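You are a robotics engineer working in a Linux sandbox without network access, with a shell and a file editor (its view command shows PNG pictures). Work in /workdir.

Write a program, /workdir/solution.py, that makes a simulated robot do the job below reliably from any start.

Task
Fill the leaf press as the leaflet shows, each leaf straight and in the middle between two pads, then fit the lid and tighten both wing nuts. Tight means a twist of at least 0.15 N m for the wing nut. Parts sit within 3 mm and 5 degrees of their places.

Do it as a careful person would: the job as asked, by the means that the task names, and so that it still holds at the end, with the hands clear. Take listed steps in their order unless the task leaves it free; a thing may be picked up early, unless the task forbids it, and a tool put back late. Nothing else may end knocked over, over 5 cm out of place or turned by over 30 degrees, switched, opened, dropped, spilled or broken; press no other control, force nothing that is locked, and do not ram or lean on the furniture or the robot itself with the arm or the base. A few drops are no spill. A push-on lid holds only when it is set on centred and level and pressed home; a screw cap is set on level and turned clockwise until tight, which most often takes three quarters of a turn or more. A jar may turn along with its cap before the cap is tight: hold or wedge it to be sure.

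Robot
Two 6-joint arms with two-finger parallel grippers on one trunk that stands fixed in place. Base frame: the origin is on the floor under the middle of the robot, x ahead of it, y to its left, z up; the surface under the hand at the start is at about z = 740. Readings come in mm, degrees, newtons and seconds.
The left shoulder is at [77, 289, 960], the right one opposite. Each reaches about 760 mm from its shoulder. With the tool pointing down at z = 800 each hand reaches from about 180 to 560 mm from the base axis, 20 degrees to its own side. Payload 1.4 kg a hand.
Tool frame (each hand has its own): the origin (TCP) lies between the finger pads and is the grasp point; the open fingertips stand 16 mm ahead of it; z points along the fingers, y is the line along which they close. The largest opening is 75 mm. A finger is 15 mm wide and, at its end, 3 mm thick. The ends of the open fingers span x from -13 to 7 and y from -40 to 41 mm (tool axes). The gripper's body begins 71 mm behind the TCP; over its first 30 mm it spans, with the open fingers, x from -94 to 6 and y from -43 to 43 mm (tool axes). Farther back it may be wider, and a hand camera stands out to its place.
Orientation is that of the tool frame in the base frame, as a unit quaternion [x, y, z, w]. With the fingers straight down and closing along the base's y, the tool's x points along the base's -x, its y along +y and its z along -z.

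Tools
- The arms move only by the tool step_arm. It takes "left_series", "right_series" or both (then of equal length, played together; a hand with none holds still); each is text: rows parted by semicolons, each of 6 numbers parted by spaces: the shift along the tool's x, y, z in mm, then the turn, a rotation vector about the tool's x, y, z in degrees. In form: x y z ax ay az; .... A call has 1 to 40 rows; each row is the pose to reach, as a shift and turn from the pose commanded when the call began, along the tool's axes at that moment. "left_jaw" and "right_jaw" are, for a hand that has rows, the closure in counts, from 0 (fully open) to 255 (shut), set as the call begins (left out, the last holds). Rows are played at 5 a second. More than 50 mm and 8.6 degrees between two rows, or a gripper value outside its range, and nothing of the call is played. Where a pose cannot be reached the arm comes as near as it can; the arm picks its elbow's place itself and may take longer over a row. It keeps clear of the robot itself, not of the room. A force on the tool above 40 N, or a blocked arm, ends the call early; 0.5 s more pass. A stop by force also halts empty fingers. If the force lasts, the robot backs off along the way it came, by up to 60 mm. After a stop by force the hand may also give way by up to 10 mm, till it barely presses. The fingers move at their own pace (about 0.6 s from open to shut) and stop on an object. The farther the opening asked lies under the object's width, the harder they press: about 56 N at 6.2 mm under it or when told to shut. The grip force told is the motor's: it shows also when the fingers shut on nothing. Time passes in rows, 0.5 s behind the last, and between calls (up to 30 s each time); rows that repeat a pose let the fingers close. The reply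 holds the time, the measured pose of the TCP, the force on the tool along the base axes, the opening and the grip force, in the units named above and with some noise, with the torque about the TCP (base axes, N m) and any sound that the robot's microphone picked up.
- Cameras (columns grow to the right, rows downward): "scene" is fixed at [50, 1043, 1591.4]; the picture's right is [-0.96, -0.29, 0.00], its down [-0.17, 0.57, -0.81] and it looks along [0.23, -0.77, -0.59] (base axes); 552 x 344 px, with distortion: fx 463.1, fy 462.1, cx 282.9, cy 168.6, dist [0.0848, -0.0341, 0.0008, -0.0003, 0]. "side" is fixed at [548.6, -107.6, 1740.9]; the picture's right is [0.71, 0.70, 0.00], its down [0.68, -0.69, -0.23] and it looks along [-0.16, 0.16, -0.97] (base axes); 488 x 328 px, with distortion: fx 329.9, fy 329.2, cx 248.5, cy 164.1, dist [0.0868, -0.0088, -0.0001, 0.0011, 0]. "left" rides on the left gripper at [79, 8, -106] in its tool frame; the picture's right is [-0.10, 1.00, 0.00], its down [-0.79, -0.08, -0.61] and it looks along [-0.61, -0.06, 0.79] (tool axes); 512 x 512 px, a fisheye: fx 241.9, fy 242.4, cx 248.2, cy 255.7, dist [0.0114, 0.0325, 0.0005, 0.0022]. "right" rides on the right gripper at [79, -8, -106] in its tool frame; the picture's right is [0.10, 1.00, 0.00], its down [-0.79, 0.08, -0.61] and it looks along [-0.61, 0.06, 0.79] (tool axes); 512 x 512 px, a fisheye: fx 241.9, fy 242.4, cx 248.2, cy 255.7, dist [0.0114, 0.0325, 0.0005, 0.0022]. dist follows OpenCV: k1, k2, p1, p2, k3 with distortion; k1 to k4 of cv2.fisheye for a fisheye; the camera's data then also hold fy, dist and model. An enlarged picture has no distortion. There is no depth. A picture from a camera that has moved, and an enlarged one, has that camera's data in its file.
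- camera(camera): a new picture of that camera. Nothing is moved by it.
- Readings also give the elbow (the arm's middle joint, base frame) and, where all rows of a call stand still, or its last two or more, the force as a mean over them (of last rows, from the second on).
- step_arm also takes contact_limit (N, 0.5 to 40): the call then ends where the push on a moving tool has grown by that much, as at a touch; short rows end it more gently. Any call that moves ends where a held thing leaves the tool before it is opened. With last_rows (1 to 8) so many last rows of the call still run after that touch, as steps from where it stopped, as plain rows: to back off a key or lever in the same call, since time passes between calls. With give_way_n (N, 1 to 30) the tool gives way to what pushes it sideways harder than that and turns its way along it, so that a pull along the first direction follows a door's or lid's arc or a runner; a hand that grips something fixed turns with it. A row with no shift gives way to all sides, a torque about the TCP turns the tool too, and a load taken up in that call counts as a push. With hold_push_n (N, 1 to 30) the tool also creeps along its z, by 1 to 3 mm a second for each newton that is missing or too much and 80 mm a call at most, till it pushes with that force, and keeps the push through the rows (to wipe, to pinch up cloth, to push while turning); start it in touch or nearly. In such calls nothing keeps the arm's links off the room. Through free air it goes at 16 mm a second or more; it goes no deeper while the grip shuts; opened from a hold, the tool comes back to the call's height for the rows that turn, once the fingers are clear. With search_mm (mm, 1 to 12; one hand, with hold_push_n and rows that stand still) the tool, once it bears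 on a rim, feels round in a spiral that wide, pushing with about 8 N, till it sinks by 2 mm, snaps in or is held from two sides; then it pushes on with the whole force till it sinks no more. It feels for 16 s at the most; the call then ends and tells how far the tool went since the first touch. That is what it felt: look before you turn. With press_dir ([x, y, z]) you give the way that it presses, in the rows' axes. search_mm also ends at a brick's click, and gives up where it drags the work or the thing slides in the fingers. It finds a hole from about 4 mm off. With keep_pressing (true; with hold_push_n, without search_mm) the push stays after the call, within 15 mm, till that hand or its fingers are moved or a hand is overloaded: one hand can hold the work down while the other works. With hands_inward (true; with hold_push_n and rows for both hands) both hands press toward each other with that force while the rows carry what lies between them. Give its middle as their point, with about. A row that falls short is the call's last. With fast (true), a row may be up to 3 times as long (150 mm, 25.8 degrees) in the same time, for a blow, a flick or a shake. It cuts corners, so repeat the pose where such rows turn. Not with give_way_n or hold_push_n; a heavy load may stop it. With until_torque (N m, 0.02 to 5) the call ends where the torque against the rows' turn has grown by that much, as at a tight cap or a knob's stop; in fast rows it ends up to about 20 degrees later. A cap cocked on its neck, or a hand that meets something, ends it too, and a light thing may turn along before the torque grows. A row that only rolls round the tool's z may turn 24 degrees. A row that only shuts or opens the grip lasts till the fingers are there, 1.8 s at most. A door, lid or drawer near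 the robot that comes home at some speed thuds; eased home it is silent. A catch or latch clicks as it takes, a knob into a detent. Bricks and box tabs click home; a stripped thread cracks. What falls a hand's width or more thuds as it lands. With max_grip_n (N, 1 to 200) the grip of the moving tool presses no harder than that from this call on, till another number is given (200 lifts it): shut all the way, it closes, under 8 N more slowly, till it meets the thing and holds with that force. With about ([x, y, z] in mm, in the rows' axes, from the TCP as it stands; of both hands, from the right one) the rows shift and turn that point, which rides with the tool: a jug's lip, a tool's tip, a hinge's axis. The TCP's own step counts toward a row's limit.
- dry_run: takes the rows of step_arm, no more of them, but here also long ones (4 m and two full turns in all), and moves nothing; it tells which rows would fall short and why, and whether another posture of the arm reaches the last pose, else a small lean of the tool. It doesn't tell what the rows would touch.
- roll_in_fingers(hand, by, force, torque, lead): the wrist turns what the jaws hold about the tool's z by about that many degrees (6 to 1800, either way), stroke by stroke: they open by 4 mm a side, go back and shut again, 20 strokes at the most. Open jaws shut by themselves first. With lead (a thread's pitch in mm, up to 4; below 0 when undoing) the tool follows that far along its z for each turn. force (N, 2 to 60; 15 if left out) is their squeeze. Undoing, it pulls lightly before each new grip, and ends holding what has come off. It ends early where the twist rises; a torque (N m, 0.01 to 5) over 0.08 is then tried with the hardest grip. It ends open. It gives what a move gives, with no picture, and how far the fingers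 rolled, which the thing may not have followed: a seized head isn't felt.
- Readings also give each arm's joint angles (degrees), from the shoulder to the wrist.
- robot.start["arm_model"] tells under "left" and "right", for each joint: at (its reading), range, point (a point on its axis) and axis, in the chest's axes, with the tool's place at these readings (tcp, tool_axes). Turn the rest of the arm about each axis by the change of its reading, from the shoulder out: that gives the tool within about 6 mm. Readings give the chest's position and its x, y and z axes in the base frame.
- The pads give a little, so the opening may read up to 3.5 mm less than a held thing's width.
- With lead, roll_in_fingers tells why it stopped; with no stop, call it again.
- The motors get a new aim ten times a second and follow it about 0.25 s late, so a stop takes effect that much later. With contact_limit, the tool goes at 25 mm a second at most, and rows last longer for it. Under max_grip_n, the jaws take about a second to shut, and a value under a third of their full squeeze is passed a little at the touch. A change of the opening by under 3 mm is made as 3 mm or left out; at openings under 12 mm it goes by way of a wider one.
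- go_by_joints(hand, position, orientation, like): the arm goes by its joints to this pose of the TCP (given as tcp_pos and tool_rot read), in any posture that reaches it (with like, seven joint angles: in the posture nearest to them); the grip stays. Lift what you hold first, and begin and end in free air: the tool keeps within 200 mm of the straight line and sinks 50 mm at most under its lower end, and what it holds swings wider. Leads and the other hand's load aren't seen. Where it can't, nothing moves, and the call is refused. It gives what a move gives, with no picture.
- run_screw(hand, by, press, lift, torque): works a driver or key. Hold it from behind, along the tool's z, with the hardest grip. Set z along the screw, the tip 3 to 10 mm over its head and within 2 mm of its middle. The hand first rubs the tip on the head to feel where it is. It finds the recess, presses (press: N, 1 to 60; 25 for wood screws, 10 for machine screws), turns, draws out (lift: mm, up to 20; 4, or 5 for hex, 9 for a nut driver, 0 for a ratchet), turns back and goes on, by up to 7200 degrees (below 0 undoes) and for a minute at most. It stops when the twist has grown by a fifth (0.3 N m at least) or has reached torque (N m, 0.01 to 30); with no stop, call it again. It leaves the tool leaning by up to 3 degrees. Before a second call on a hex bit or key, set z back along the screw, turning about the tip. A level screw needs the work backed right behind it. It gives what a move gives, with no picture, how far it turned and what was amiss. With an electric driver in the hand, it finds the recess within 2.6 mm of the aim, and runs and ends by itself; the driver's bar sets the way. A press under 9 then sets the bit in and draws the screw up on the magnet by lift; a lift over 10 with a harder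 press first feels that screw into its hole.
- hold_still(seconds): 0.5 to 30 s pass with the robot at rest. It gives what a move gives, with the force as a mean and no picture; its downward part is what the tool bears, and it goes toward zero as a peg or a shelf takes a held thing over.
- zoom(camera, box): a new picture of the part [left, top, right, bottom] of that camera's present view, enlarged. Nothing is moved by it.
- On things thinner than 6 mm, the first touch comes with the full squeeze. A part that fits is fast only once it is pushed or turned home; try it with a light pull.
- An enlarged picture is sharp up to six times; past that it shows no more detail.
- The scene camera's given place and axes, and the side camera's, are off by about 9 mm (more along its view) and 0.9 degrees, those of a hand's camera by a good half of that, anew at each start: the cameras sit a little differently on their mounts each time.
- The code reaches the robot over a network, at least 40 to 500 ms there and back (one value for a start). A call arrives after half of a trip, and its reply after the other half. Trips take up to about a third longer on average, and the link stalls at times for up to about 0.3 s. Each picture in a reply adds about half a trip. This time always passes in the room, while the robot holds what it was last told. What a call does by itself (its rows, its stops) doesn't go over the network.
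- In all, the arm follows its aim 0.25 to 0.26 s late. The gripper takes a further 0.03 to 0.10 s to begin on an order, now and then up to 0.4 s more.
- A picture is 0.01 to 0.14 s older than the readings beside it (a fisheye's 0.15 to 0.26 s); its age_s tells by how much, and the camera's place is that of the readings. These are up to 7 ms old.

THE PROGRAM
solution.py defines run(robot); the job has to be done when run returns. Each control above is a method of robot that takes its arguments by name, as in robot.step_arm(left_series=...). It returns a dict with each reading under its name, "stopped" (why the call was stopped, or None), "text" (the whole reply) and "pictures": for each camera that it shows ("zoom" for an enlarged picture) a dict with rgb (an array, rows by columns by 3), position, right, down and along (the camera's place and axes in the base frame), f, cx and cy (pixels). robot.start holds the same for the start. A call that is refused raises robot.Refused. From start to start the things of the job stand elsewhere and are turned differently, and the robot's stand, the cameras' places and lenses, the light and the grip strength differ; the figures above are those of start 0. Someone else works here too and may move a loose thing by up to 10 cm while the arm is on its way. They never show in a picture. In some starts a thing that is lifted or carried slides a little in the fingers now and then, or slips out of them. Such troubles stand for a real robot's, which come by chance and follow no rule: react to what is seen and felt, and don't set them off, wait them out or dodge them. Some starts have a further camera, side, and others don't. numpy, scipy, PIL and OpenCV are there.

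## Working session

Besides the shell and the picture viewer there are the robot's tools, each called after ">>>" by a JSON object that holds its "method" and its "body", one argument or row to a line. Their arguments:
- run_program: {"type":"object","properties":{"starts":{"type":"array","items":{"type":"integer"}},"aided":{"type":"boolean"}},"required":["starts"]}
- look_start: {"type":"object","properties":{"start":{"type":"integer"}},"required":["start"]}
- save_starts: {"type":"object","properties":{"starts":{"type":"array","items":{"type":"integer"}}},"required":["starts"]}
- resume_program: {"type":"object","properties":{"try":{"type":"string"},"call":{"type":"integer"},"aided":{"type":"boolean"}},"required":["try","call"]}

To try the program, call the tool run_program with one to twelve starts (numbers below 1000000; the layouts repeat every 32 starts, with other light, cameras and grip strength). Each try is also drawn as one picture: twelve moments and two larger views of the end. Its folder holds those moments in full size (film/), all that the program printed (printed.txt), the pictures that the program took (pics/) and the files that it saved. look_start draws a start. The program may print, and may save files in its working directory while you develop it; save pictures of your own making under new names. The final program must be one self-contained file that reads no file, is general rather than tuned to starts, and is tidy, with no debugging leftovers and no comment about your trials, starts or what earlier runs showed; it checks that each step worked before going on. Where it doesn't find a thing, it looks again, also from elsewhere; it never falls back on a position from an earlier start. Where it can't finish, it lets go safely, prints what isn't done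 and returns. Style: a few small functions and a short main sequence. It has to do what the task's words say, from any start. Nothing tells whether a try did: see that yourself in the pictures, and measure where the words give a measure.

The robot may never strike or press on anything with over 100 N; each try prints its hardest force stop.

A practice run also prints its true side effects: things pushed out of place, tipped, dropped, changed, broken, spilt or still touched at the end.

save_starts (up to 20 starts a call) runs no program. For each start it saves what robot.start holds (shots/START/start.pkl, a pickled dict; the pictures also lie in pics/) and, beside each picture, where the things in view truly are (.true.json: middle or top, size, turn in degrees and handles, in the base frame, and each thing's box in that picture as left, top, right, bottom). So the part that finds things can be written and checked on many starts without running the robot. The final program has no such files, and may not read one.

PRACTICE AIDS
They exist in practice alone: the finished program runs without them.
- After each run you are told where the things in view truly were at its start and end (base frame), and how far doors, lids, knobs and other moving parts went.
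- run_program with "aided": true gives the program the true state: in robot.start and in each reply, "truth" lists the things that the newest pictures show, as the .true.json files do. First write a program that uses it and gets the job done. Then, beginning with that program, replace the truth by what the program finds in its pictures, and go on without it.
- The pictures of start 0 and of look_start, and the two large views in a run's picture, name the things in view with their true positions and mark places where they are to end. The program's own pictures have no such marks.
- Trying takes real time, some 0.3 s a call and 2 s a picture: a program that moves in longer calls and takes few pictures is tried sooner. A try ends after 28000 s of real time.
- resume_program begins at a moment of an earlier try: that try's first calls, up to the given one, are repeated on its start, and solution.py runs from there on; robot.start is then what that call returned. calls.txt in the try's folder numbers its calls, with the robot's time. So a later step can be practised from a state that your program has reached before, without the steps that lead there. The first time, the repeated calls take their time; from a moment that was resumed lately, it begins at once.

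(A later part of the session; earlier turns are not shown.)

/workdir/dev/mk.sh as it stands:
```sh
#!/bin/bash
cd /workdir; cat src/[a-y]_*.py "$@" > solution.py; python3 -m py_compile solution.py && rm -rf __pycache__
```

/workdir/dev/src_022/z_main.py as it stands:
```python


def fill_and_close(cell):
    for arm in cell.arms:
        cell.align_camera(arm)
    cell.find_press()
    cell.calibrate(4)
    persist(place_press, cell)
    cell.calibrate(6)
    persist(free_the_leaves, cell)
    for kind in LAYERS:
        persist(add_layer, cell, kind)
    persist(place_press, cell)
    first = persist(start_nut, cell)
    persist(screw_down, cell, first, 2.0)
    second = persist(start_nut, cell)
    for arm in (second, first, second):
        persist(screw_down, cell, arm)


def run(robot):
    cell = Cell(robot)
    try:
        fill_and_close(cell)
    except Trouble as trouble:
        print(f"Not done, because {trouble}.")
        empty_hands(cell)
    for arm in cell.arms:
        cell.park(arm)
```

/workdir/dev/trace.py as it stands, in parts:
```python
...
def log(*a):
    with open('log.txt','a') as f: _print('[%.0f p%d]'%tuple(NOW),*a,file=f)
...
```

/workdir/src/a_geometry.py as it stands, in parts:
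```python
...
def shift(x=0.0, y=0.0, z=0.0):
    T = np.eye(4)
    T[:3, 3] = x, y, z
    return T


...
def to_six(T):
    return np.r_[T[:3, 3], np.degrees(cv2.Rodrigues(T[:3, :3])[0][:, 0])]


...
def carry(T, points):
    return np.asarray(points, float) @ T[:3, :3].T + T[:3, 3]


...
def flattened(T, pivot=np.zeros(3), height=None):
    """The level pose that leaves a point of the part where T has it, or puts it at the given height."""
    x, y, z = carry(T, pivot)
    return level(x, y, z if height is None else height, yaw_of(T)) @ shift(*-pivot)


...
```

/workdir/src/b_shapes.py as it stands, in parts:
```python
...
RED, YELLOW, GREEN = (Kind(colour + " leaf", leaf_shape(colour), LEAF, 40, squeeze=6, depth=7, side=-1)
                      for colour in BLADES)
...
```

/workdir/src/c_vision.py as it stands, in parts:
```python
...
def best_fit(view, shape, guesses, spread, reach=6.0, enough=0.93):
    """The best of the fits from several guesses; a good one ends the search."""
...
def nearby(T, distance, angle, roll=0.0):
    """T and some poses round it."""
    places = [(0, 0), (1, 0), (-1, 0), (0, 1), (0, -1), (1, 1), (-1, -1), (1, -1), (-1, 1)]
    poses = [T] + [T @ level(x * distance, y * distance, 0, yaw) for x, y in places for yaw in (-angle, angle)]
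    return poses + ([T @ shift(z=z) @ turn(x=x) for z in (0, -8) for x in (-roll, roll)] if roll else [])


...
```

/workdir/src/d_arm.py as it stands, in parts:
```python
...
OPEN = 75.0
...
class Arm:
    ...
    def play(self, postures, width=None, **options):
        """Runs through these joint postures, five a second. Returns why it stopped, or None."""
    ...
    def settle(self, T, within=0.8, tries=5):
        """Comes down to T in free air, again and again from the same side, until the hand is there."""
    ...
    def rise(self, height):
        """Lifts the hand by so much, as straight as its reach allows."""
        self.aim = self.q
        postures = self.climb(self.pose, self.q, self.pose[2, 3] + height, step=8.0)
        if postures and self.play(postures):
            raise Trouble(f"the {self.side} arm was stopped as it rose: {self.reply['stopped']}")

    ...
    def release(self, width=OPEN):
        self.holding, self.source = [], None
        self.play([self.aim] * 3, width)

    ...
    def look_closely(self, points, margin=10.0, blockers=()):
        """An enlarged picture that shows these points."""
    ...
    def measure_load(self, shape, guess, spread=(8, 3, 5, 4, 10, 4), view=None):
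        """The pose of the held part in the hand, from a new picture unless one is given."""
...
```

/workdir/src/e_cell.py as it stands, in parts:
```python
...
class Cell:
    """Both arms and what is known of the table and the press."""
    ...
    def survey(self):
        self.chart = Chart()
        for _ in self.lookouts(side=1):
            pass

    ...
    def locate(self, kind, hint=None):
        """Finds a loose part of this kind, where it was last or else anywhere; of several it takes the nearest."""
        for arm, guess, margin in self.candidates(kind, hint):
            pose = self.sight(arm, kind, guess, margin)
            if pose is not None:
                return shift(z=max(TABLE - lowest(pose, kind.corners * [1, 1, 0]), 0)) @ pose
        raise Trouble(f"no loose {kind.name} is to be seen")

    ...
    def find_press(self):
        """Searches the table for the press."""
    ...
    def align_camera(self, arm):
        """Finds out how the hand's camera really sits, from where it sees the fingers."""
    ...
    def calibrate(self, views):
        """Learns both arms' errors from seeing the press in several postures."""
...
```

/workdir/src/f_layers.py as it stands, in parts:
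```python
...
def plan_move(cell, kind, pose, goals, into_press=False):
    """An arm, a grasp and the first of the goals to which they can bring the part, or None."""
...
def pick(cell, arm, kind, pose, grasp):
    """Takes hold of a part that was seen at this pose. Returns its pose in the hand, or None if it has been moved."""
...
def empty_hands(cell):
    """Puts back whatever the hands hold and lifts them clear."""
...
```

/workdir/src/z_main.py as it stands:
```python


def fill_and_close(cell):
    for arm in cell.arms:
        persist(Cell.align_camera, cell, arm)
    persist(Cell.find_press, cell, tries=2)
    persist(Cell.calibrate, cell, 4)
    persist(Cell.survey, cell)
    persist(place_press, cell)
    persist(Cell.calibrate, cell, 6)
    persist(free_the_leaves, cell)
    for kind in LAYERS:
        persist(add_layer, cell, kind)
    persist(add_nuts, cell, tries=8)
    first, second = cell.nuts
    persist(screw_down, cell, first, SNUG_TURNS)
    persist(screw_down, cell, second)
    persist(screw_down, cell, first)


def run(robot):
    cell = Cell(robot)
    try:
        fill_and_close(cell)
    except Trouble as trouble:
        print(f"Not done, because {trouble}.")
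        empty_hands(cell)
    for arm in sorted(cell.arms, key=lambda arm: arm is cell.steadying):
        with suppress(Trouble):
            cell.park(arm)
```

```bash
cd /workdir && cat src/b_shapes.py src/c_vision.py
```

```text
# ---------------------------------------------------------------- what the parts look like

HALF_LENGTH, HALF_WIDTH = 80.0, 28.0
BOLT_X, BOLT_RADIUS, BOLT_TOP, CHAMFER, HOLE_RADIUS = 66.0, 3.0, 56.2, 0.6, 4.0
ENDS = (-BOLT_X, BOLT_X)
BOARD, PAD, LEAF, REST, FEET = 12.0, 4.5, 2.0, 12.0, 2.0
FULL = 2 * BOARD + 4 * PAD + 3 * LEAF
HUB_RADIUS, HUB_HEIGHT, WING_HALF = 7.5, 8.5, 1.4
WING = [(5.9, 2.2), (17.4, 7.8), (18.3, 9.2), (19.5, 17.2), (17.5, 20.1), (11.3, 20.1), (5.2, 8.1)]
NUT_ON_SIDE = 116.0
NUT_LOOKS = 0.98
"""Shiny brass loses its very edge in a picture, so a nut looks this much smaller."""
TIP = 16.0
BLADES = {
    "red": [0.8, 2.9, 4.2, 5.7, 8.1, 11.1, 13.1, 13.0, 12.1, 12.8, 15.8, 18.9,
            19.2, 16.7, 14.2, 14.3, 16.1, 16.9, 14.7, 10.9, 8.0, 6.6, 4.8, 0.7],
    "yellow": [1.1, 5.1, 8.0, 10.5, 12.6, 14.5, 15.9, 17.2, 18.2, 18.8, 19.3, 19.4,
               19.3, 19.0, 18.3, 17.4, 16.3, 14.9, 13.3, 11.5, 9.4, 7.1, 4.4, 0.5],
    "green": [1.3, 7.8, 11.1, 13.7, 15.6, 17.0, 18.1, 18.8, 19.2, 19.4, 19.3, 18.9,
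              18.4, 17.7, 16.8, 15.8, 14.5, 13.1, 11.6, 9.9, 8.1, 6.1, 3.9, 0.6],
}
"""Half widths of each leaf from stem to tip, at the stations below."""
STATIONS = np.linspace(-42, 50, 24)

INKS = {
    "wood": lambda r, g, b: r - 0.8 * g,
    "pad": lambda r, g, b: 0.6 * b,
    "red": lambda r, g, b: 0.6 * (r - g),
    "yellow": lambda r, g, b: 0.6 * (g - b) + 0.15 * r,
    "green": lambda r, g, b: 0.6 * (g - b),
    "brass": lambda r, g, b: 120 * np.clip((r - b) / (np.maximum(r, g) + 20), 0.05, 0.62),
}
"""For each material, a mix of the colour channels that drops where its outline is left."""


def colour_mask(material, rgb):
    """Which pixels have the material's colour."""
    r, g, b = np.moveaxis(rgb, -1, 0)
    value = np.maximum(rgb.max(-1), 1)
    red, yellow = (r - g) / value, (g - b) / value
    table = (red < -0.035) & (yellow > 0.03) & (yellow < 0.33)
    if material == "table":
        return table
    if material == "wood":
        return (red > 0.005) & (red < 0.33) & (yellow > 0.075) & (yellow < 0.4) & (value > 105)
    if material == "pad":
        return (abs(red) < 0.1) & (abs(yellow) < 0.11) & (red + yellow < 0.17) & (value > 110) & ~table
    if material == "red":
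        return (red > 0.33) & (yellow < 0.36 * red) & (value > 90)
    if material == "yellow":
        bleached = (value > 210) & (red > -0.06) & (yellow > 0.14 + 1.3 * np.maximum(red, 0))
        return bleached | (red > 0) & (red < 0.33) & (yellow > 0.36) & (value > 120)
    if material == "green":
        return (red < -0.1) & (yellow > np.where(value > 215, 0.25, 0.34)) & (value > 70)
    return (red > -0.08) & (red < 0.45) & (red + yellow > 0.36) & (yellow > 0.24) & (value > 20)


class Shape:
    """A part's outline in its own frame, whose origin is in the middle of its underside.

    solids are convex pieces that merge into one silhouette, loops are flat outlines, holes are
    rims with the material outside, and posts are bare steel that stands in front of the rest.
    slop is how far the real outline may stray from this one.
    """

    def __init__(self, material, solids=(), loops=(), holes=(), posts=(), slop=0.0):
        self.material, self.solids, self.loops, self.holes, self.posts = material, solids, loops, holes, posts
        self.slop, self.points = slop, np.vstack([*solids, *loops, *posts])
        self.spacing = np.clip(max(norm(np.ptp(piece, axis=0)) for piece in [*solids, *loops, *posts]) / 70, 0.6, 2.5)


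def bolts(height, ends=ENDS):
    """What stands out of a press that is filled to this height."""
    return [np.r_[cylinder(x, BOLT_RADIUS, height, BOLT_TOP - CHAMFER), circle(x, BOLT_RADIUS - CHAMFER, BOLT_TOP)]
            for x in ends]


def top_shape(height):
    """A press that is filled to this height. Its layers have some play on the bolts."""
    if height == BOARD:
        return Shape("wood", solids=[box(HALF_LENGTH, HALF_WIDTH, 0, BOARD)], posts=bolts(BOARD))
    if height < FULL:
        return Shape("pad", loops=[rectangle(HALF_LENGTH, HALF_WIDTH, height)], slop=1.6)
    return Shape("wood", solids=[box(HALF_LENGTH, HALF_WIDTH, 0, FULL)], slop=1.6)


def rims(z):
    return [circle(x, HOLE_RADIUS, z) for x in ENDS]


def leaf_shape(colour):
    edge = np.c_[np.r_[-50, STATIONS], np.r_[0.7, BLADES[colour]], np.full(len(STATIONS) + 1, LEAF)]
    return Shape(colour, loops=[np.r_[edge, edge[::-1] * [1, -1, 1]]])


def nut_shape(T=np.eye(4)):
    wing = np.array([[x, y, z] for x, z in WING for y in (-WING_HALF, WING_HALF)])
    pieces = cylinder(0, HUB_RADIUS, 0, HUB_HEIGHT), wing, wing * [-1, 1, 1]
    return Shape("brass", solids=[carry(T, NUT_LOOKS * piece) for piece in pieces])


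def finger_outline(width, sign):
    """The end of one finger as the hand's camera sees it, in the tool frame."""
    edge = [(-17, 0, 0.5), (-5.5, 0, 15.8), (5, 0, 15.8), (6, 1.6, 16), (6, 3, 14.2), (6, 5, 2.5), (6, 7.3, -10)]
    return (np.array(edge) + [0, width / 2, 0]) * [1, sign, 1]


def finger_solid(width, sign):
    corners = [(-5.5, 0, 16), (6, 0, 16), (6, 3, 15), (-5.5, 3, 16),
               (6, 0, -71), (6, 34, -71), (-94, 0, -71), (-94, 12, -71)]
    return (np.array(corners) + [0, width / 2, 0]) * [1, sign, 1]


def fingertips(width):
    return box(5.75, width / 2 + 1.5, TIP, TIP)


def lowest(T, points):
    return carry(T, points)[:, 2].min()


PALM = box(50, 50, -160, -71) + [-44, 0, 0]
HULL = np.array([(x, y, z) for y in (-45, -15, 15, 45) for x, z in
                 [(-60, -28), (-91, -46), (-94, -100), (-94, -150), (-94, -210), (-45, -71), (6, -71), (6, -150)]]
                + [(x, y, z) for y in (-18, 18) for x, z in [(30, -45), (45, -95), (89, -96), (104, -116)]], float)
"""Points on the gripper's body, wrist, camera and the camera's line of sight, in the tool frame."""


class Kind:
    """One sort of flat part: how it looks, how it is held, and on which side to look for it first."""

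    def __init__(self, name, shape, thickness, width, squeeze, depth, side):
        self.name, self.shape, self.thickness, self.side = name, shape, thickness, side
        self.width, self.squeeze, self.depth = width, squeeze, depth
        self.is_leaf = shape.material in BLADES
        self.corners = shape.loops[0] if self.is_leaf else rectangle(HALF_LENGTH, HALF_WIDTH, 0)


BASE = Kind("press base", top_shape(BOARD), BOARD, 56, squeeze=30, depth=0.5, side=0)
LID = Kind("lid", Shape("wood", solids=[box(HALF_LENGTH, HALF_WIDTH, 0, BOARD)], holes=rims(BOARD)),
           BOARD, 56, squeeze=30, depth=2, side=-1)
BLOTTER = Kind("pad", Shape("pad", loops=[rectangle(HALF_LENGTH, HALF_WIDTH, PAD)], holes=rims(PAD)),
               PAD, 56, squeeze=15, depth=7, side=1)
RED, YELLOW, GREEN = (Kind(colour + " leaf", leaf_shape(colour), LEAF, 40, squeeze=6, depth=7, side=-1)
                      for colour in BLADES)
LAYERS = [BLOTTER, RED, BLOTTER, YELLOW, BLOTTER, GREEN, BLOTTER, LID]
NUT = nut_shape()
# ---------------------------------------------------------------- pictures

class View:
    """A picture together with the best known pose of the camera that took it."""

    def __init__(self, picture, camera, blockers=()):
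        self.lens, self.camera = picture, camera
        self.rgb = cv2.GaussianBlur(picture["rgb"].astype(np.float32), (0, 0), 0.7)
        self.size = np.array(self.rgb.shape[1::-1])
        self.blind = self.cover(blockers, grow=3)
        if picture.get("model") == "fisheye":
            self.blind |= cv2.dilate((self.rgb.max(-1) < 8).astype(np.uint8), np.ones((5, 5)))

    def pixels(self, points):
        X = carry(inv(self.camera), points)
        lens = self.lens
        if lens.get("model") == "fisheye":
            radius = np.hypot(X[..., 0], X[..., 1]) + 1e-9
            angle = np.minimum(np.arctan2(radius, X[..., 2]), 1.5)
            scale = angle * np.polyval([*lens["dist"][::-1], 1], angle ** 2) / radius
        else:
            scale = 1 / np.maximum(X[..., 2], 5)
        return X[..., :2] * scale[..., None] * [lens["f"], lens.get("fy", lens["f"])] + [lens["cx"], lens["cy"]]

    def ground(self, uv, z):
        """The point at this height that a pixel of an enlarged picture shows."""
        ray = self.camera[:3, :3] @ np.r_[(uv - [self.lens["cx"], self.lens["cy"]]) / self.lens["f"], 1]
        return self.camera[:3, 3] + ray * (z - self.camera[2, 3]) / ray[2]

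    def ring(self, points):
        """Those corners of a convex piece that make up its silhouette, in order."""
        X = carry(inv(self.camera), points)
        flat = X[:, :2] / np.maximum(X[:, 2:], 5)
        return cv2.convexHull(flat.astype(np.float32), returnPoints=False)[:, 0]

    def cover(self, pieces, grow=0):
        """The pixels that these convex pieces cover."""
        mask = np.zeros(self.rgb.shape[:2], np.uint8)
        for piece in pieces:
            outline = self.pixels(along_ring(piece[self.ring(piece)], 4)[0])
            cv2.fillPoly(mask, [np.round(np.clip(outline, -9999, 9999)).astype(np.int32)], 1)
        return cv2.dilate(mask, np.ones((2 * grow + 1, 2 * grow + 1))) if grow else mask

    def within(self, uv, margin=2):
        return np.all((uv >= margin) & (uv <= self.size - 1 - margin), axis=-1)

    def sees(self, uv):
        return self.within(uv) & (sample(self.blind, uv, cv2.INTER_NEAREST) == 0)

    def mm_per_pixel(self, points):
        X = carry(inv(self.camera), points)
        return (norm(X, axis=-1) if self.lens.get("model") == "fisheye" else X[..., 2]) / self.lens["f"]


def sample(image, uv, mode=cv2.INTER_LINEAR):
    grid = np.atleast_3d(uv if uv.ndim == 3 else uv[None]).astype(np.float32)
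    values = cv2.remap(image, grid, None, mode, borderMode=cv2.BORDER_REPLICATE)
    return values if uv.ndim == 3 else values[0]


def along_ring(corners, spacing, closed=True):
    """Evenly spaced points on a polygon, and its direction at each."""
    corners = np.r_[corners, corners[:1]] if closed else corners
    steps = np.diff(corners, axis=0)
    lengths = norm(steps, axis=1) + 1e-9
    ends = np.cumsum(lengths)
    count = max(12, int(ends[-1] / spacing))
    at = (np.arange(count) + 0.5) * ends[-1] / count
    side = np.searchsorted(ends, at)
    direction = steps[side] / lengths[side, None]
    return corners[side + 1] - direction * (ends[side] - at)[:, None], direction


def outline(view, shape, T):
    """Points on the shape's visible outline: place on the part, pixel, outward normal and kind."""
    posts = view.cover([carry(T, post) for post in shape.posts], grow=2)
    solids = view.cover([carry(T, solid) for solid in shape.solids])
    found = []
    for kind, pieces in (("solid", shape.solids), ("loop", shape.loops), ("hole", shape.holes), ("post", shape.posts)):
        for piece in pieces:
            corners = piece[view.ring(carry(T, piece))] if kind in ("solid", "post") else piece
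            points, direction = along_ring(corners, shape.spacing, closed=shape.material != "finger")
            uv = view.pixels(carry(T, points))
            tangent = view.pixels(carry(T, points + 0.1 * direction)) - uv
            area = cv2.contourArea(uv.astype(np.float32), oriented=True) * (-1 if kind == "hole" else 1)
            normal = np.sign(area) * tangent[:, ::-1] * [1, -1] / (norm(tangent, axis=1)[:, None] + 1e-9)
            keep = view.sees(uv)
            if kind != "post":
                keep &= sample(posts, uv, cv2.INTER_NEAREST) == 0
            if kind == "solid":
                keep &= sample(solids, uv + 2.5 * normal, cv2.INTER_NEAREST) == 0
            kinds = np.where((kind == "post") & (points[:, 2] > BOLT_TOP - 1), "tip", kind)
            found.append((points[keep], uv[keep], normal[keep], kinds[keep]))
    return [np.concatenate(column) for column in zip(*found)]


def find_edges(view, ink, uv, normal, posts, reach):
    """How far along each normal the outline really lies, in pixels, and whether it shows at all.

    Without an ink any change of colour counts. Bare steel begins where the colour behind it first ends.
    """
    steps = np.arange(-np.ceil(reach) - 1.5, np.ceil(reach) + 1.6, 0.5)
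    grid = uv[:, None] + steps[None, :, None] * normal[:, None]
    tint = sample(view.rgb, grid) @ np.array([[1.5, -1.5, 0], [0, 1, -1], [0.12, 0.12, 0.12]]).T
    if ink is None:
        drop = norm(tint[:, :-4] - tint[:, 4:], axis=2)
    else:
        profile = sample(ink, grid)
        change = np.minimum(norm(tint - tint[:, -1:], axis=2), 40)
        profile[posts] = np.maximum.accumulate(change[:, ::-1], axis=1)[posts, ::-1]
        drop = profile[:, :-4] - profile[:, 4:]
    steps = steps[2:-2]
    best = np.clip(np.argmax(drop * np.exp(-0.4 * (steps / reach) ** 2), axis=1), 1, len(steps) - 2)
    before, peak, after = (drop[np.arange(len(best)), best + i] for i in (-1, 0, 1))
    offset = steps[best] + np.clip(0.25 * (before - after) / np.minimum(before - 2 * peak + after, -1e-3), -0.5, 0.5)
    return offset, (peak > 6) & (peak >= np.maximum(before, after) - 1)


class Fit:
    """A part's fitted pose, the share of its visible outline that matched, and that share by kind."""

    def __init__(self, pose, matched=(), kinds=(), firmness=None, roughness=1.0):
        self.pose, self.matched, self.kinds = pose, np.asarray(matched, bool), np.asarray(kinds)
        self.firmness, self.roughness = firmness, roughness
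        self.score = self.matched.sum() / max(len(self.matched), 40)

    def share(self, kind):
        chosen = self.matched[self.kinds == kind] if len(self.kinds) else self.matched
        return chosen.sum() / max(len(chosen), 8)


def fit(view, shape, guess, spread, reach=6.0):
    """Moves the shape from the guess until its outline lies on the edges in the picture.

    spread tells how far the guess may be off, along and about the part's own axes.
    """
    ink = INKS[shape.material](*np.moveaxis(view.rgb, -1, 0)).astype(np.float32) if shape.material in INKS else None
    unshaded = np.minimum(ink, 35) if shape.material == "wood" else ink
    v, spread = np.zeros(6), np.array(spread, float)
    for search in np.maximum(np.r_[np.geomspace(max(reach, 1.0), 1.0, 6), 0.7, 0.7], 2 * shape.slop):
        points, uv, normal, kinds = outline(view, shape, guess @ from_six(v))
        if len(points) < 15:
            return Fit(guess)
        scale = view.mm_per_pixel(carry(guess @ from_six(v), points))
        pixel = np.median(scale)
        edges = unshaded if search > 1.5 else ink
        offset, shows = find_edges(view, edges, uv, normal, np.isin(kinds, ("post", "tip")), max(search / pixel, 2))
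        usable = shows & ((search < 3.6) | np.isin(kinds, ("solid", "loop")))
        target = uv + offset[:, None] * normal

        def misfit(v):
            return ((view.pixels(carry(guess @ from_six(v), points)) - target) * normal).sum(1) * scale

        noise = max(search / 5, 0.4 * pixel, shape.slop)
        for _ in range(4):
            error = misfit(v)
            slope = np.array([misfit(v + 0.01 * unit) - error for unit in np.eye(6)]).T / 0.01
            weight = usable / (1 + (error / noise) ** 2) / (1.5 * noise) ** 2
            firmness = slope.T @ (slope * weight[:, None])
            v -= np.linalg.solve(firmness + np.diag(spread ** -2), slope.T @ (weight * error) + v / spread ** 2)
    error = np.where(shows, abs(misfit(v)), 9)
    matched = error < max(0.6, 1.1 * pixel, shape.slop)
    return Fit(guess @ from_six(v), matched, kinds, firmness, np.minimum(error, 1).mean())


def best_fit(view, shape, guesses, spread, reach=6.0, enough=0.93):
    """The best of the fits from several guesses; a good one ends the search."""
    best = Fit(guesses[0])
    for guess in guesses:
        best = max(best, fit(view, shape, guess, spread, reach), key=lambda found: found.score)
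        if best.score >= enough:
            break
    return best


def fit_bolts(view, top, height, ends):
    """The pose of the press by its bare bolts, given the pose of the top layer, which has some play on them."""
    view.blind |= view.cover([carry(top, circle(x, HOLE_RADIUS + 0.8, height)) for x in ends])
    shape, guess = Shape("pad", posts=bolts(height, ends)), flattened(top, height * UP, TABLE + FEET + height)
    fits = [fit(view, shape, guess @ shift(x, y), (2, 2, 1.2, 0.2, 0.2, 0.7), reach=2.5)
            for x, y in ((0, 0), (-2, 0), (2, 0), (0, -2), (0, 2))]
    return max(fits, key=lambda found: found.share("tip") + found.score - 0.03 * apart(found.pose, guess))


def leaf_colour(view, shape, T):
    """The colour of the leaf that is seen at this pose."""
    r, g, _ = np.median(view.rgb[view.cover([carry(T, 0.7 * shape.points)]) > view.blind], axis=0)
    return "red" if r > 1.45 * g else "green" if r < 0.92 * g else "yellow"


def nearby(T, distance, angle, roll=0.0):
    """T and some poses round it."""
    places = [(0, 0), (1, 0), (-1, 0), (0, 1), (0, -1), (1, 1), (-1, -1), (1, -1), (-1, 1)]
    poses = [T] + [T @ level(x * distance, y * distance, 0, yaw) for x, y in places for yaw in (-angle, angle)]
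    return poses + ([T @ shift(z=z) @ turn(x=x) for z in (0, -8) for x in (-roll, roll)] if roll else [])


# ---------------------------------------------------------------- the table from above

CELL = 2.0
AREA = np.stack(np.meshgrid(np.arange(110, 820, CELL), np.arange(-480, 620, CELL), indexing="ij"), axis=-1)


def from_above(view, height):
    """The picture as a map of the plane at this height over the table, and where that map is valid."""
    points = np.dstack([AREA, np.full(AREA.shape[:2], TABLE + height)])
    uv = view.pixels(points)
    sight = points - view.camera[:3, 3]
    steep = -sight[..., 2] > 0.33 * norm(sight, axis=-1)
    return sample(view.rgb, uv), view.sees(uv) & steep


def stencil(corners, yaw, radius, grow=0):
    """A flat outline, turned by yaw, as a mask on the map's cells."""
    mask = np.zeros((2 * radius + 1, 2 * radius + 1), np.uint8)
    cells = carry(turn(z=yaw), corners)[:, 1::-1] / CELL + radius
    cv2.fillPoly(mask, [np.round(cells * 16).astype(np.int32)], 1, shift=4)
    return (cv2.dilate(mask, disc(grow / CELL)) if grow else mask).astype(np.float32)


def disc(radius):
    size = 2 * int(round(radius)) + 1
    return cv2.getStructuringElement(cv2.MORPH_ELLIPSE, (size, size))


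def spot_flat(view, kind, height, bleached=False):
    """Rough poses of the flat parts of a kind that lie about this high over the table, best first."""
    rgb, valid = from_above(view, height + kind.thickness)
    own = colour_mask(kind.shape.material, rgb) | (bleached & colour_mask("pad", rgb))
    table = colour_mask("table", rgb)
    inside = np.where(own, 1, np.where(table, -1, -0.3)).astype(np.float32) * valid
    outside = np.where(own, -1, np.where(table, 1, -0.1)).astype(np.float32) * valid
    radius = int((norm(kind.corners[:, :2], axis=1).max() + 20) / CELL)
    best, best_yaw = np.full(own.shape, -1, np.float32), np.zeros(own.shape)
    for yaw in np.arange(0, 180, 6):
        body = stencil(kind.corners, yaw, radius)
        rim = stencil(kind.corners, yaw, radius, 16) - stencil(kind.corners, yaw, radius, 6)
        filled = cv2.filter2D(inside, -1, body / body.sum(), borderType=cv2.BORDER_CONSTANT)
        clear = cv2.filter2D(outside, -1, rim / rim.sum(), borderType=cv2.BORDER_CONSTANT)
        score = np.where((filled > 0.3) & (clear > (-0.2 if kind.is_leaf else 0.15)), 0.65 * filled + 0.35 * clear, -1)
        best_yaw[score > best] = yaw
        best = np.maximum(best, score)
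    poses = []
    while len(poses) < 5 and best.max() > 0.35:
        cell = np.unravel_index(np.argmax(best), best.shape)
        poses.append(level(*AREA[cell], TABLE + height, best_yaw[cell]))
        best[covered(poses[-1], *abs(kind.corners[:, :2]).max(0) + 22)] = -1
    return poses


def spot_nuts(view, press):
    """Rough places of nuts that lie on the table."""
    view.blind |= view.cover([carry(press, box(HALF_LENGTH + 6, HALF_WIDTH, 0, BOLT_TOP + 22))], grow=2)
    rgb, valid = from_above(view, 7)
    table = colour_mask("table", rgb) | ~valid
    brass = cv2.morphologyEx((colour_mask("brass", rgb) & valid).astype(np.uint8), cv2.MORPH_CLOSE, disc(2))
    count, labels, stats, _ = cv2.connectedComponentsWithStats(brass)
    places = []
    for label in range(1, count):
        if 60 < stats[label, cv2.CC_STAT_AREA] * CELL ** 2 < 900:
            middle = AREA[labels == label].mean(0)
            distance = norm(AREA - middle, axis=-1)
            if distance[labels == label].max() < 30 and table[(distance > 24) & (distance < 36)].mean() > 0.35:
                places.append(np.r_[middle, TABLE])
    return places


def brass_middle(view, place):
    """The pixel in the middle of what looks like brass near a place."""
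    uv = view.pixels(place + 8 * UP)
    brass = colour_mask("brass", view.rgb) & ~colour_mask("wood", view.rgb) & (view.blind == 0)
    rows, columns = np.nonzero(cv2.morphologyEx(brass.astype(np.uint8), cv2.MORPH_OPEN, disc(2)))
    for radius in (42, 26, 26):
        near = np.hypot(columns - uv[0], rows - uv[1]) * view.mm_per_pixel(place) < radius
        if near.sum() >= 30:
            uv = np.array([columns[near].mean(), rows[near].mean()])
    return uv


def fit_nut(view, place, yaw=0.0):
    """The nut that stands or lies near this place, which is on the surface that bears it."""
    best = Fit(shift(*place))
    for uv in (brass_middle(view, place), view.pixels(place + 8 * UP)):
        for tilt, period in ((0, 180), (NUT_ON_SIDE, 360)):
            middle = carry(turn(x=tilt), [0, 0, 9])
            resting = shift(-middle[0], -middle[1], -lowest(turn(x=tilt), NUT.points)) @ turn(x=tilt)
            x, y, _ = view.ground(uv, place[2] + middle[2] + resting[2, 3])
            guesses = [level(x, y, place[2], yaw + more) for more in range(0, period, 20)]
            found = best_fit(view, nut_shape(resting), guesses, [6, 6, 3, 1, 1, 20], reach=4, enough=0.97)
            found.pose = found.pose @ resting
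            best = max(best, found, key=lambda found: found.score)
            if best.score > 0.9:
                return best
    return best


def cells_of(points):
    index = np.round((np.asarray(points)[..., :2] - AREA[0, 0]) / CELL).astype(int)
    return tuple(np.moveaxis(np.clip(index, 0, np.array(AREA.shape[:2]) - 1), -1, 0))


def covered(T, half_length, half_width):
    """The map's cells under a level rectangle."""
    return (abs((AREA - T[:2, 3]) @ T[:2, :2]) < [half_length, half_width]).all(-1)


class Chart:
    """A map that tells where the table is bare, apart from the press."""

    def __init__(self):
        self.bare = np.zeros(AREA.shape[:2], bool)
        self.steepness = np.zeros(AREA.shape[:2])

    def update(self, view, press):
        rgb, valid = from_above(view, 10)
        points = np.dstack([AREA, np.full(valid.shape, TABLE + 10)])
        sight = view.camera[:3, 3] - points
        steepness = sight[..., 2] / norm(sight, axis=-1)
        behind_press = sample(view.cover([carry(press, box(HALF_LENGTH + 6, HALF_WIDTH + 6, 0, BOLT_TOP + 6))], grow=2),
                              view.pixels(points), cv2.INTER_NEAREST) > 0
        steepness[behind_press] = 0.1
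        fresh = valid & (steepness > np.minimum(self.steepness, 0.9))
        self.bare[fresh] = (colour_mask("table", rgb) | behind_press)[fresh]
        self.steepness[fresh] = steepness[fresh]

    def taken(self):
        return cv2.morphologyEx((~self.bare).astype(np.uint8), cv2.MORPH_OPEN, np.ones((2, 2)))

    def places(self, half_length, half_width, yaws, press=None):
        """Rows of x, y and yaw for a part of this size, with its distance to the nearest thing or table edge."""
        taken = self.taken() | (press is not None and covered(press, HALF_LENGTH, HALF_WIDTH))
        room = cv2.distanceTransform(1 - taken, cv2.DIST_L2, 5) * CELL
        body = np.array(list(product(np.linspace(-1, 1, 11) * half_length, np.linspace(-1, 1, 5) * half_width, [0])))
        middles, rows = AREA[::5, ::5].reshape(-1, 2), []
        for yaw in yaws:
            least = room[cells_of(middles[:, None] + carry(turn(z=yaw), body)[:, :2])].min(1)
            rows.append(np.c_[middles, np.full(len(middles), yaw), least][least > 11])
        return np.vstack(rows)

    def heights(self, press=None):
        """How high the hand's body has to stay over each cell. What is large and at the back may rise steeply."""
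        large = cv2.morphologyEx(self.taken(), cv2.MORPH_OPEN, disc(20))
        run = np.cumprod(large[::-1], axis=0)[::-1]
        heights = 18 * self.taken() + 1.6 * np.cumsum(run, axis=0) * CELL * (run.sum(0) * CELL < 300)
        if press is not None:
            heights[covered(press, HALF_LENGTH, HALF_WIDTH)] = BOLT_TOP + 12
        return TABLE + 3 + cv2.dilate(heights.astype(np.float32), disc(6))
```

```bash
cd /workdir && cat dev/trace.py && cat dev/ed.py && cat dev/resume.py && cat dev/offline.py && cat dev/brief.py && cat dev/fits.py
```

```text
import pickle,time,sys,re
np.set_printoptions(suppress=True,linewidth=190,precision=2)
NOW=[0.0,0]
def P(T): return 'None' if T is None else '(%.1f %.1f %.1f y%.1f t%.1f)'%(*T[:3,3],yaw_of(T),tilt_of(T))
_print=print
def log(*a):
    with open('log.txt','a') as f: _print('[%.0f p%d]'%tuple(NOW),*a,file=f)
def print(*a): log(*a); _print('[%.0f]'%NOW[0],' '.join(map(str,a))[:110])
def after(owner,name,report):
    f=owner[name] if isinstance(owner,dict) else getattr(owner,name)
    def g(*a,**k):
        try: r=f(*a,**k)
        except Trouble as e:
            if not getattr(e,'told',0): log('TROUBLE in',name,':',e); e.told=1
            raise
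        s=report(r,*a,**k)
        if s: log(name,s)
        return r
    g.__name__=name
    owner.__setitem__(name,g) if isinstance(owner,dict) else setattr(owner,name,g)
LAST=[None,0,0]
def _bf(r,view,shape,guesses,spread,*a,**k):
    if not k.get('keep') and (LAST[0] is None or LAST[1]!=NOW[1] or LAST[2] is not shape or r.score>LAST[0].score): LAST[:]=r,NOW[1],shape
    with open('fits.pkl','ab') as f: pickle.dump(dict(n=NOW[1],lens={k:v for k,v in view.lens.items() if k!='rgb'},camera=view.camera,blind=np.packbits(view.blind),shape=vars(shape),guess=guesses[0],spread=spread,pose=r.pose,matched=r.matched,score=r.score),f)
after(globals(),'best_fit',_bf)
def _note(r,arm,reply,*a):
    NOW[0]=reply['t']
    if reply.get('stopped'): return arm.side+' STOP '+reply['stopped'][:150]
    x=[l[:200] for l in reply.get('text','').split('\n') if re.search('sound|heard|microphone|note|thud|click|crack',l)]
    if x: return str(x)
after(Arm,'note',_note)
def _pic(r,*a,**k): NOW[1]+=1
after(Arm,'look',_pic); after(Arm,'look_closely',_pic)
def sc(): f=LAST[0]; return 's%.2f r%.2f post%.2f hole%.2f'%(f.score,f.roughness,f.share('post'),f.share('hole'))
after(Cell,'sight',lambda r,c,arm,kind,g,*a,**k:f'{arm.side} {kind.name} {P(g)} -> {P(r)} {sc()}')
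BL=[None]
def _fb(r,view,top,h,ends):
    BL[0]=r; _bf(r,view,Shape("pad",posts=bolts(h,ends)),[r.pose],None,keep=1)
after(globals(),'fit_bolts',_fb)
def _sp(r,c,arm,*a,**k):
    b,BL[0]=BL[0],None
    return f'{arm.side} {"MISSED" if r is None else P(c.press)} top{P(LAST[0].pose)} s{LAST[0].score:.2f} '+('post%.2f'%LAST[0].share('post') if b is None else 'bolts %.2f tip%.2f off%s'%(b.score,b.share('tip'),to_six(inv(b.pose)@LAST[0].pose)[[0,1,2,5]].round(1)))
after(Cell,'sight_press',_sp)
after(Arm,'find_fingers',lambda r,arm:f'{arm.side} {to_six(r.pose)} {r.score:.2f}')
after(Arm,'measure_load',lambda r,arm,shape,g,*a,**k:f'{to_six(inv(g)@r)} w{arm.width} {sc()}')
G=globals()
after(G,'plan_move',lambda r,c,kind,pose,goals,*a,**k:f'{kind.name} {P(pose)} '+('NONE' if r is None else f'{r[0].side} at{r[1][0,3]:.0f} tilt{np.degrees(np.arctan2(r[1][0,2],-r[1][2,2])):.0f} -> {P(r[2])}'))
after(G,'pick',lambda r,c,arm,kind,*a:f'{kind.name} '+('MOVED' if r is None else f'w{arm.width}'))
after(G,'rake',lambda r,c,kind,pose:f'{kind.name} {P(pose)} -> {P(r)}')
after(G,'misplaced',lambda r,c,arm,kind,flip,**k:f'{kind.name} {"OK" if r is None else "BAD"} {to_six(inv(c.press@turn(z=flip)@shift(z=c.filling))@LAST[0].pose)} {sc()}')
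for n in ('thread_on','add_nuts','screw_down','look_past_load','place_press','fetch','steady','start_nut','fetch_nut','empty_hands'): after(G,n,lambda r,*a,**k:None)
after(G,'sight_nut',lambda r,c,arm,p,*a,**k:f'{arm.side} {p[:2]} -> {P(r)}')
after(G,'sight_upright_nut',lambda r,arm,p,*a:f'{arm.side} {P(r)} off {(r[:3,3]-p).round(1)} s{LAST[0].score:.2f}')
after(Cell,'fit_stack',lambda r,c,arm,*a:f'{arm.side} {P(LAST[0].pose)} s{LAST[0].score:.2f}' if abs(arm.pose[2,2])<.7 else None)
after(G,'has_nut',lambda r,c,arm,e:f'{arm.side} {e} {r}')
after(G,'side_view_error',lambda r,*a:str(to_six(r)[[0,1,2,5]].round(1)))
after(G,'stroke',lambda r,c,arm,e,n:f'{arm.side} turns {c.nuts[e]:.2f} {"TIGHT" if r is None else P(r)}')
after(G,'lay_leaf',lambda r,c,arm,kind,held,flip:f'before release {to_six(inv(c.press@turn(z=flip)@shift(z=c.filling))@LAST[0].pose).round(1)}')
after(G,'grip_nut',lambda r,c,arm,nut,h,t,*a,**k:f'{arm.side} rel{wrap(h-yaw_of(nut)):.0f} tilt{t} '+('MOVED' if r is None else f'w{arm.width}'))
after(G,'turn_about',lambda r,arm,p,deg,*a,**k:f'{arm.side} {deg:.0f} yaw{yaw_of(arm.pose@DOWN):.0f} F{arm.force} M{arm.moment} w{arm.width}' if deg<0 else None)

CALLS=[0]
def count_calls(robot):
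    class R:
        start=robot.start; Refused=robot.Refused
        def __getattr__(s,n):
            f=getattr(robot,n)
            def g(*a,**k):
                r=f(*a,**k); CALLS[0]+=1; R.last=r
                if 'truth' in r and r['truth']: R.truth=r['truth']
                return r
            return g
    return R()
def freeze(cell):
    K=[BASE,LID,BLOTTER,RED,YELLOW,GREEN]
    d=dict(vars(cell)); arms=cell.arms
    st=dict(arms=[{k:v for k,v in vars(a).items() if k not in('robot','reply','lens')} for a in arms],marks=cell.calibration.marks,
        sightings=[(arms.index(s[0]),*s[1:]) for s in cell.calibration.sightings],bare=np.packbits(cell.chart.bare),steep=(cell.chart.steepness*100).astype(np.uint8),
        layers=[K.index(k) for k in cell.layers],parked=[arms.index(a) for a in cell.parked],steadying=None if cell.steadying is None else arms.index(cell.steadying),
        rest={k:v for k,v in d.items() if k not in('arms','left','right','calibration','chart','layers','parked','steadying')},now=list(NOW),calls=CALLS[0])
    return st
def thaw(robot,st):
    K=[BASE,LID,BLOTTER,RED,YELLOW,GREEN]
    cell=Cell.__new__(Cell); arms=[]
    for d in st['arms']:
        a=Arm.__new__(Arm); vars(a).update(d); a.robot=robot; arms.append(a); a.lens=robot.camera(camera=a.side)['pictures'][a.side]; NOW[1]+=1
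    cell.arms=cell.left,cell.right=tuple(arms); cell.calibration=Calibration(cell.arms); cell.calibration.marks=st['marks']
    cell.calibration.sightings=[(arms[s[0]],*s[1:]) for s in st['sightings']]; cell.chart=Chart()
    cell.chart.bare=np.unpackbits(st['bare'])[:cell.chart.bare.size].reshape(cell.chart.bare.shape)>0; cell.chart.steepness=st['steep']/100
    cell.layers=[K[i] for i in st['layers']]; cell.parked={arms[i] for i in st['parked']}; cell.steadying=None if st['steadying'] is None else arms[st['steadying']]
    cell.misses=0; vars(cell).update(st['rest']); CALLS[0]+=st['calls']; return cell
def show_truth(cell,names=('press','pad','leaf','lid','nut')):
    R=cell.left.robot
    if 'truth' not in R.start or not cell.layers: return
    r=R.camera(camera='scene'); NOW[1]+=1
    ts=[t for t in r['truth'] if norm(np.array(t['centre'][:2])-cell.press[:2,3])<100]
    b=[t for t in ts if t['name']=='press base']
    if not b: return
    B=level(*b[0]['centre'],b[0]['yaw']); s='base %s y%.0f |'%(b[0]['centre'][:2],b[0]['yaw'])
    for t in sorted(ts,key=lambda t:t['centre'][2]):
        if t is not b[0] and any(n in t['name'] for n in names):
            x,y,_=carry(inv(B),t['centre']); s+=' %s(%.1f %.1f %.0f y%.0f%s)'%({'blotting':'p','press':'LID'}.get(t['name'].split()[0],t['name'][:3].upper()),x,y,t['centre'][2],wrap(t['yaw']-b[0]['yaw'],180),' t%.0f'%t['tilt'] if t.get('tilt') else '')
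    log('  T',s)
after(G,'stroke',lambda r,c,*a:show_truth(c))
after(G,'steady',lambda r,c,*a:show_truth(c))
def _persist(r,step,cell,*a,**k):
    show_truth(cell)
    pickle.dump(freeze(cell),open('state_%d.pkl'%CALLS[0],'wb')); return f'== DONE {step.__name__} {getattr(a[0],"name","") if a else ""} call {CALLS[0]} cpu {time.process_time():.0f}'
after(G,'persist',_persist)
_init=Cell.__init__
Cell.__init__=lambda s,robot:_init(s,count_calls(robot))
def sub(f,a,b,n=1):
    f='/workdir/src/'+f; s=open(f).read(); assert s.count(a)>=1,(f,a); assert n==0 or s.count(a)==1,('ambiguous',f,a); open(f,'w').write(s.replace(a,b))
def cut(f,start,end,new):
    """replace from the line start up to (not including) end"""
    f='/workdir/src/'+f; s=open(f).read(); i=s.index(start); j=len(s) if end is None else s.index(end,i+1); open(f,'w').write(s[:i]+new+s[j:])
A,B,C,D,E,F,G,Z='a_geometry.py','b_shapes.py','c_vision.py','d_arm.py','e_cell.py','f_layers.py','g_nuts.py','z_main.py'
"""resume.py RUN CALL BODYFILE : builds solution.py that thaws the saved state and runs go(cell) from BODYFILE"""
import sys,glob,base64,zlib,subprocess
d=glob.glob('/workdir/runs/%s*'%sys.argv[1])[0]
b=base64.b64encode(zlib.compress(open(f'{d}/state_{sys.argv[2]}.pkl','rb').read())).decode()
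open('/tmp/tail.py','w').write(open(sys.argv[3]).read()+f'''
import base64,zlib
def run(robot):
    st=pickle.loads(zlib.decompress(base64.b64decode("{b}")))
    R=count_calls(robot)
    import copy
    cell=thaw(R,st); NOW[0]=st['now'][0]
    go(cell)
''')
subprocess.run(['/workdir/dev/mk.sh','dev/trace.py','src/z_main.py','/tmp/tail.py'])
"""offline.py : load(RUN, CALL) -> a thawed cell without a robot"""
exec(open('/workdir/dev/lib.py').read())
def load(run,call):
    st=pickle.load(open(glob.glob(f'/workdir/runs/{run}*')[0]+f'/state_{call}.pkl','rb'))
    K=[BASE,LID,BLOTTER,RED,YELLOW,GREEN]
    cell=Cell.__new__(Cell); arms=[]
    for d in st['arms']:
        a=Arm.__new__(Arm); vars(a).update(d); arms.append(a)
    cell.arms=cell.left,cell.right=tuple(arms); cell.chart=Chart()
    cell.chart.bare=np.unpackbits(st['bare'])[:cell.chart.bare.size].reshape(cell.chart.bare.shape)>0; cell.chart.steepness=st['steep']/100
    cell.layers=[K[i] for i in st['layers']]; vars(cell).update(st['rest']); cell.parked=set(); cell.steadying=None
    return cell
def P(T): return 'None' if T is None else '(%.1f %.1f %.1f y%.1f t%.1f)'%(*T[:3,3],yaw_of(T),tilt_of(T))
"""brief.py RUN [from_t [to_t]] : condensed log"""
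import sys,glob,re
d=glob.glob('/workdir/runs/%s*'%sys.argv[1])[0]; a=float(sys.argv[2]) if len(sys.argv)>2 else 0; b=float(sys.argv[3]) if len(sys.argv)>3 else 1e9
pat=sys.argv[4] if len(sys.argv)>4 else r'TROUBLE|DONE|STOP|BAD|MISSED|MOVED|Not done|rake|NONE|misplaced|side_view|Error'
t=0
for l in open(d+('/log.txt' if glob.glob(d+'/log.txt') else '/printed.txt')):
    m=re.match(r'\[(\d+) ',l)
    if m: t=int(m[1])
    if a<=t<=b and re.search(pat,l): print(l.rstrip().replace('persist == ','').replace(' post0.00','').replace(' hole0.00','').replace('; the commanded pose is now the measured one','')[:170])
exec(open('/workdir/dev/lib.py').read())
def load_fits(d):
    pics=[p for p in sorted(glob.glob(d+'/pics/*.png'),key=lambda p:int(os.path.basename(p).split('_')[0])) if int(os.path.basename(p).split('_')[0])>0]
    out=[]
    with open(d+'/fits.pkl','rb') as f:
        while 1:
            try: r=pickle.load(f)
            except EOFError: break
            r['file']=pics[r['n']-1] if r['n']<=len(pics) else None; out.append(r)
    return out,pics
def view_of(r):
    rgb=cv2.imread(r['file'])[...,::-1]; v=View(dict(r['lens'],rgb=rgb),r['camera']); v.blind=np.unpackbits(r['blind'])[:rgb.shape[0]*rgb.shape[1]].reshape(rgb.shape[:2])
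    sh=Shape(**{k:x for k,x in r['shape'].items() if k not in ('points','spacing')}); return v,sh
if __name__=='__main__':
    d=glob.glob('/workdir/runs/%s*'%sys.argv[1])[0]; F,pics=load_fits(d); ims=[]
    for n in map(int,sys.argv[2:]):
        rs=[r for r in F if r['n']==n]; im=None
        if not rs: im=cv2.imread(pics[n-1])
        for mat in dict.fromkeys(r['shape']['material'] for r in rs):
            r=max((r for r in rs if r['shape']['material']==mat),key=lambda r:r['score']); v,sh=view_of(r); f=Fit(r['pose'],r['matched']); im=show(v,sh,f,im)
        cv2.putText(im,'p%d'%n,(4,20),0,.7,(0,255,255),2); ims.append(im)
    k=len(ims); tile(ims,'/workdir/view/t.png',min(k,3 if k<7 else 4),1.0 if k<3 else .8 if k<7 else .6)
```

```bash
cd /workdir && cat > /tmp/exp.py <<'EOF'

def variant(arm,name):
    w=arm.width
    arm.holding, arm.source = [], None
    if name=='direct': arm.release(w+12)
    elif name=='full': arm.release(OPEN)
    elif name=='two': arm.release(w+3.3); arm.release(w+12)
    elif name=='soft':
        arm.play([arm.aim]*5, 0, max_grip_n=1.5); arm.release(w+12)
    elif name=='softtwo':
        arm.play([arm.aim]*5, 0, max_grip_n=1.5); arm.release(arm.width+3.3); arm.release(w+12)

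def run(robot):
    cell=Cell(robot)
    cell.align_camera(cell.right); cell.align_camera(cell.left)
    cell.find_press(); cell.calibrate(4); cell.survey()
    V=[('direct',8),('two',8),('soft',8),('direct',3),('two',3),('softtwo',3),('full',8),('direct',0.5)]
    k=0
    for kind in (RED,YELLOW,GREEN):
        try:
            home=pose=cell.locate(kind)
            plan=plan_move(cell,kind,pose,[pose],into_press=True)
            if plan is None: continue
            arm,grasp,_=plan
            for i in range(8):
                name,drop=V[(i+k)%8]
                held=pick(cell,arm,kind,pose,grasp)
                if held is None: break
                if i==0: home=arm.pose@held
                arm.rise(14)
                held=arm.measure_load(kind.shape,held)
                arm.settle(shift(z=drop)@home@inv(held),within=0.8,tries=2)
                held=arm.measure_load(kind.shape,held)
                H0=arm.pose; w=arm.width
                variant(arm,name)
                view=arm.look_closely(carry(arm.pose@held,kind.shape.points),14)
                f=best_fit(view,kind.shape,nearby(shift(z=-drop)@H0@held,3,3),(8,8,2,1,1,8))
                log('EXP',kind.name,name,drop,'w',w,arm.width,'kick',to_six(inv(shift(z=-drop)@H0@held)@f.pose).round(2),'s%.2f'%f.score,'hand',to_six(inv(H0)@arm.pose).round(2),'held y %.2f'%held[1,3])
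                pose=flattened(f.pose)
                arm.rise(30)
            k+=3
        except Trouble as e:
            log('EXPFAIL',e); empty_hands(cell)
EOF
dev/mk.sh dev/trace.py src/z_main.py /tmp/exp.py
```

```text
(no output)
```

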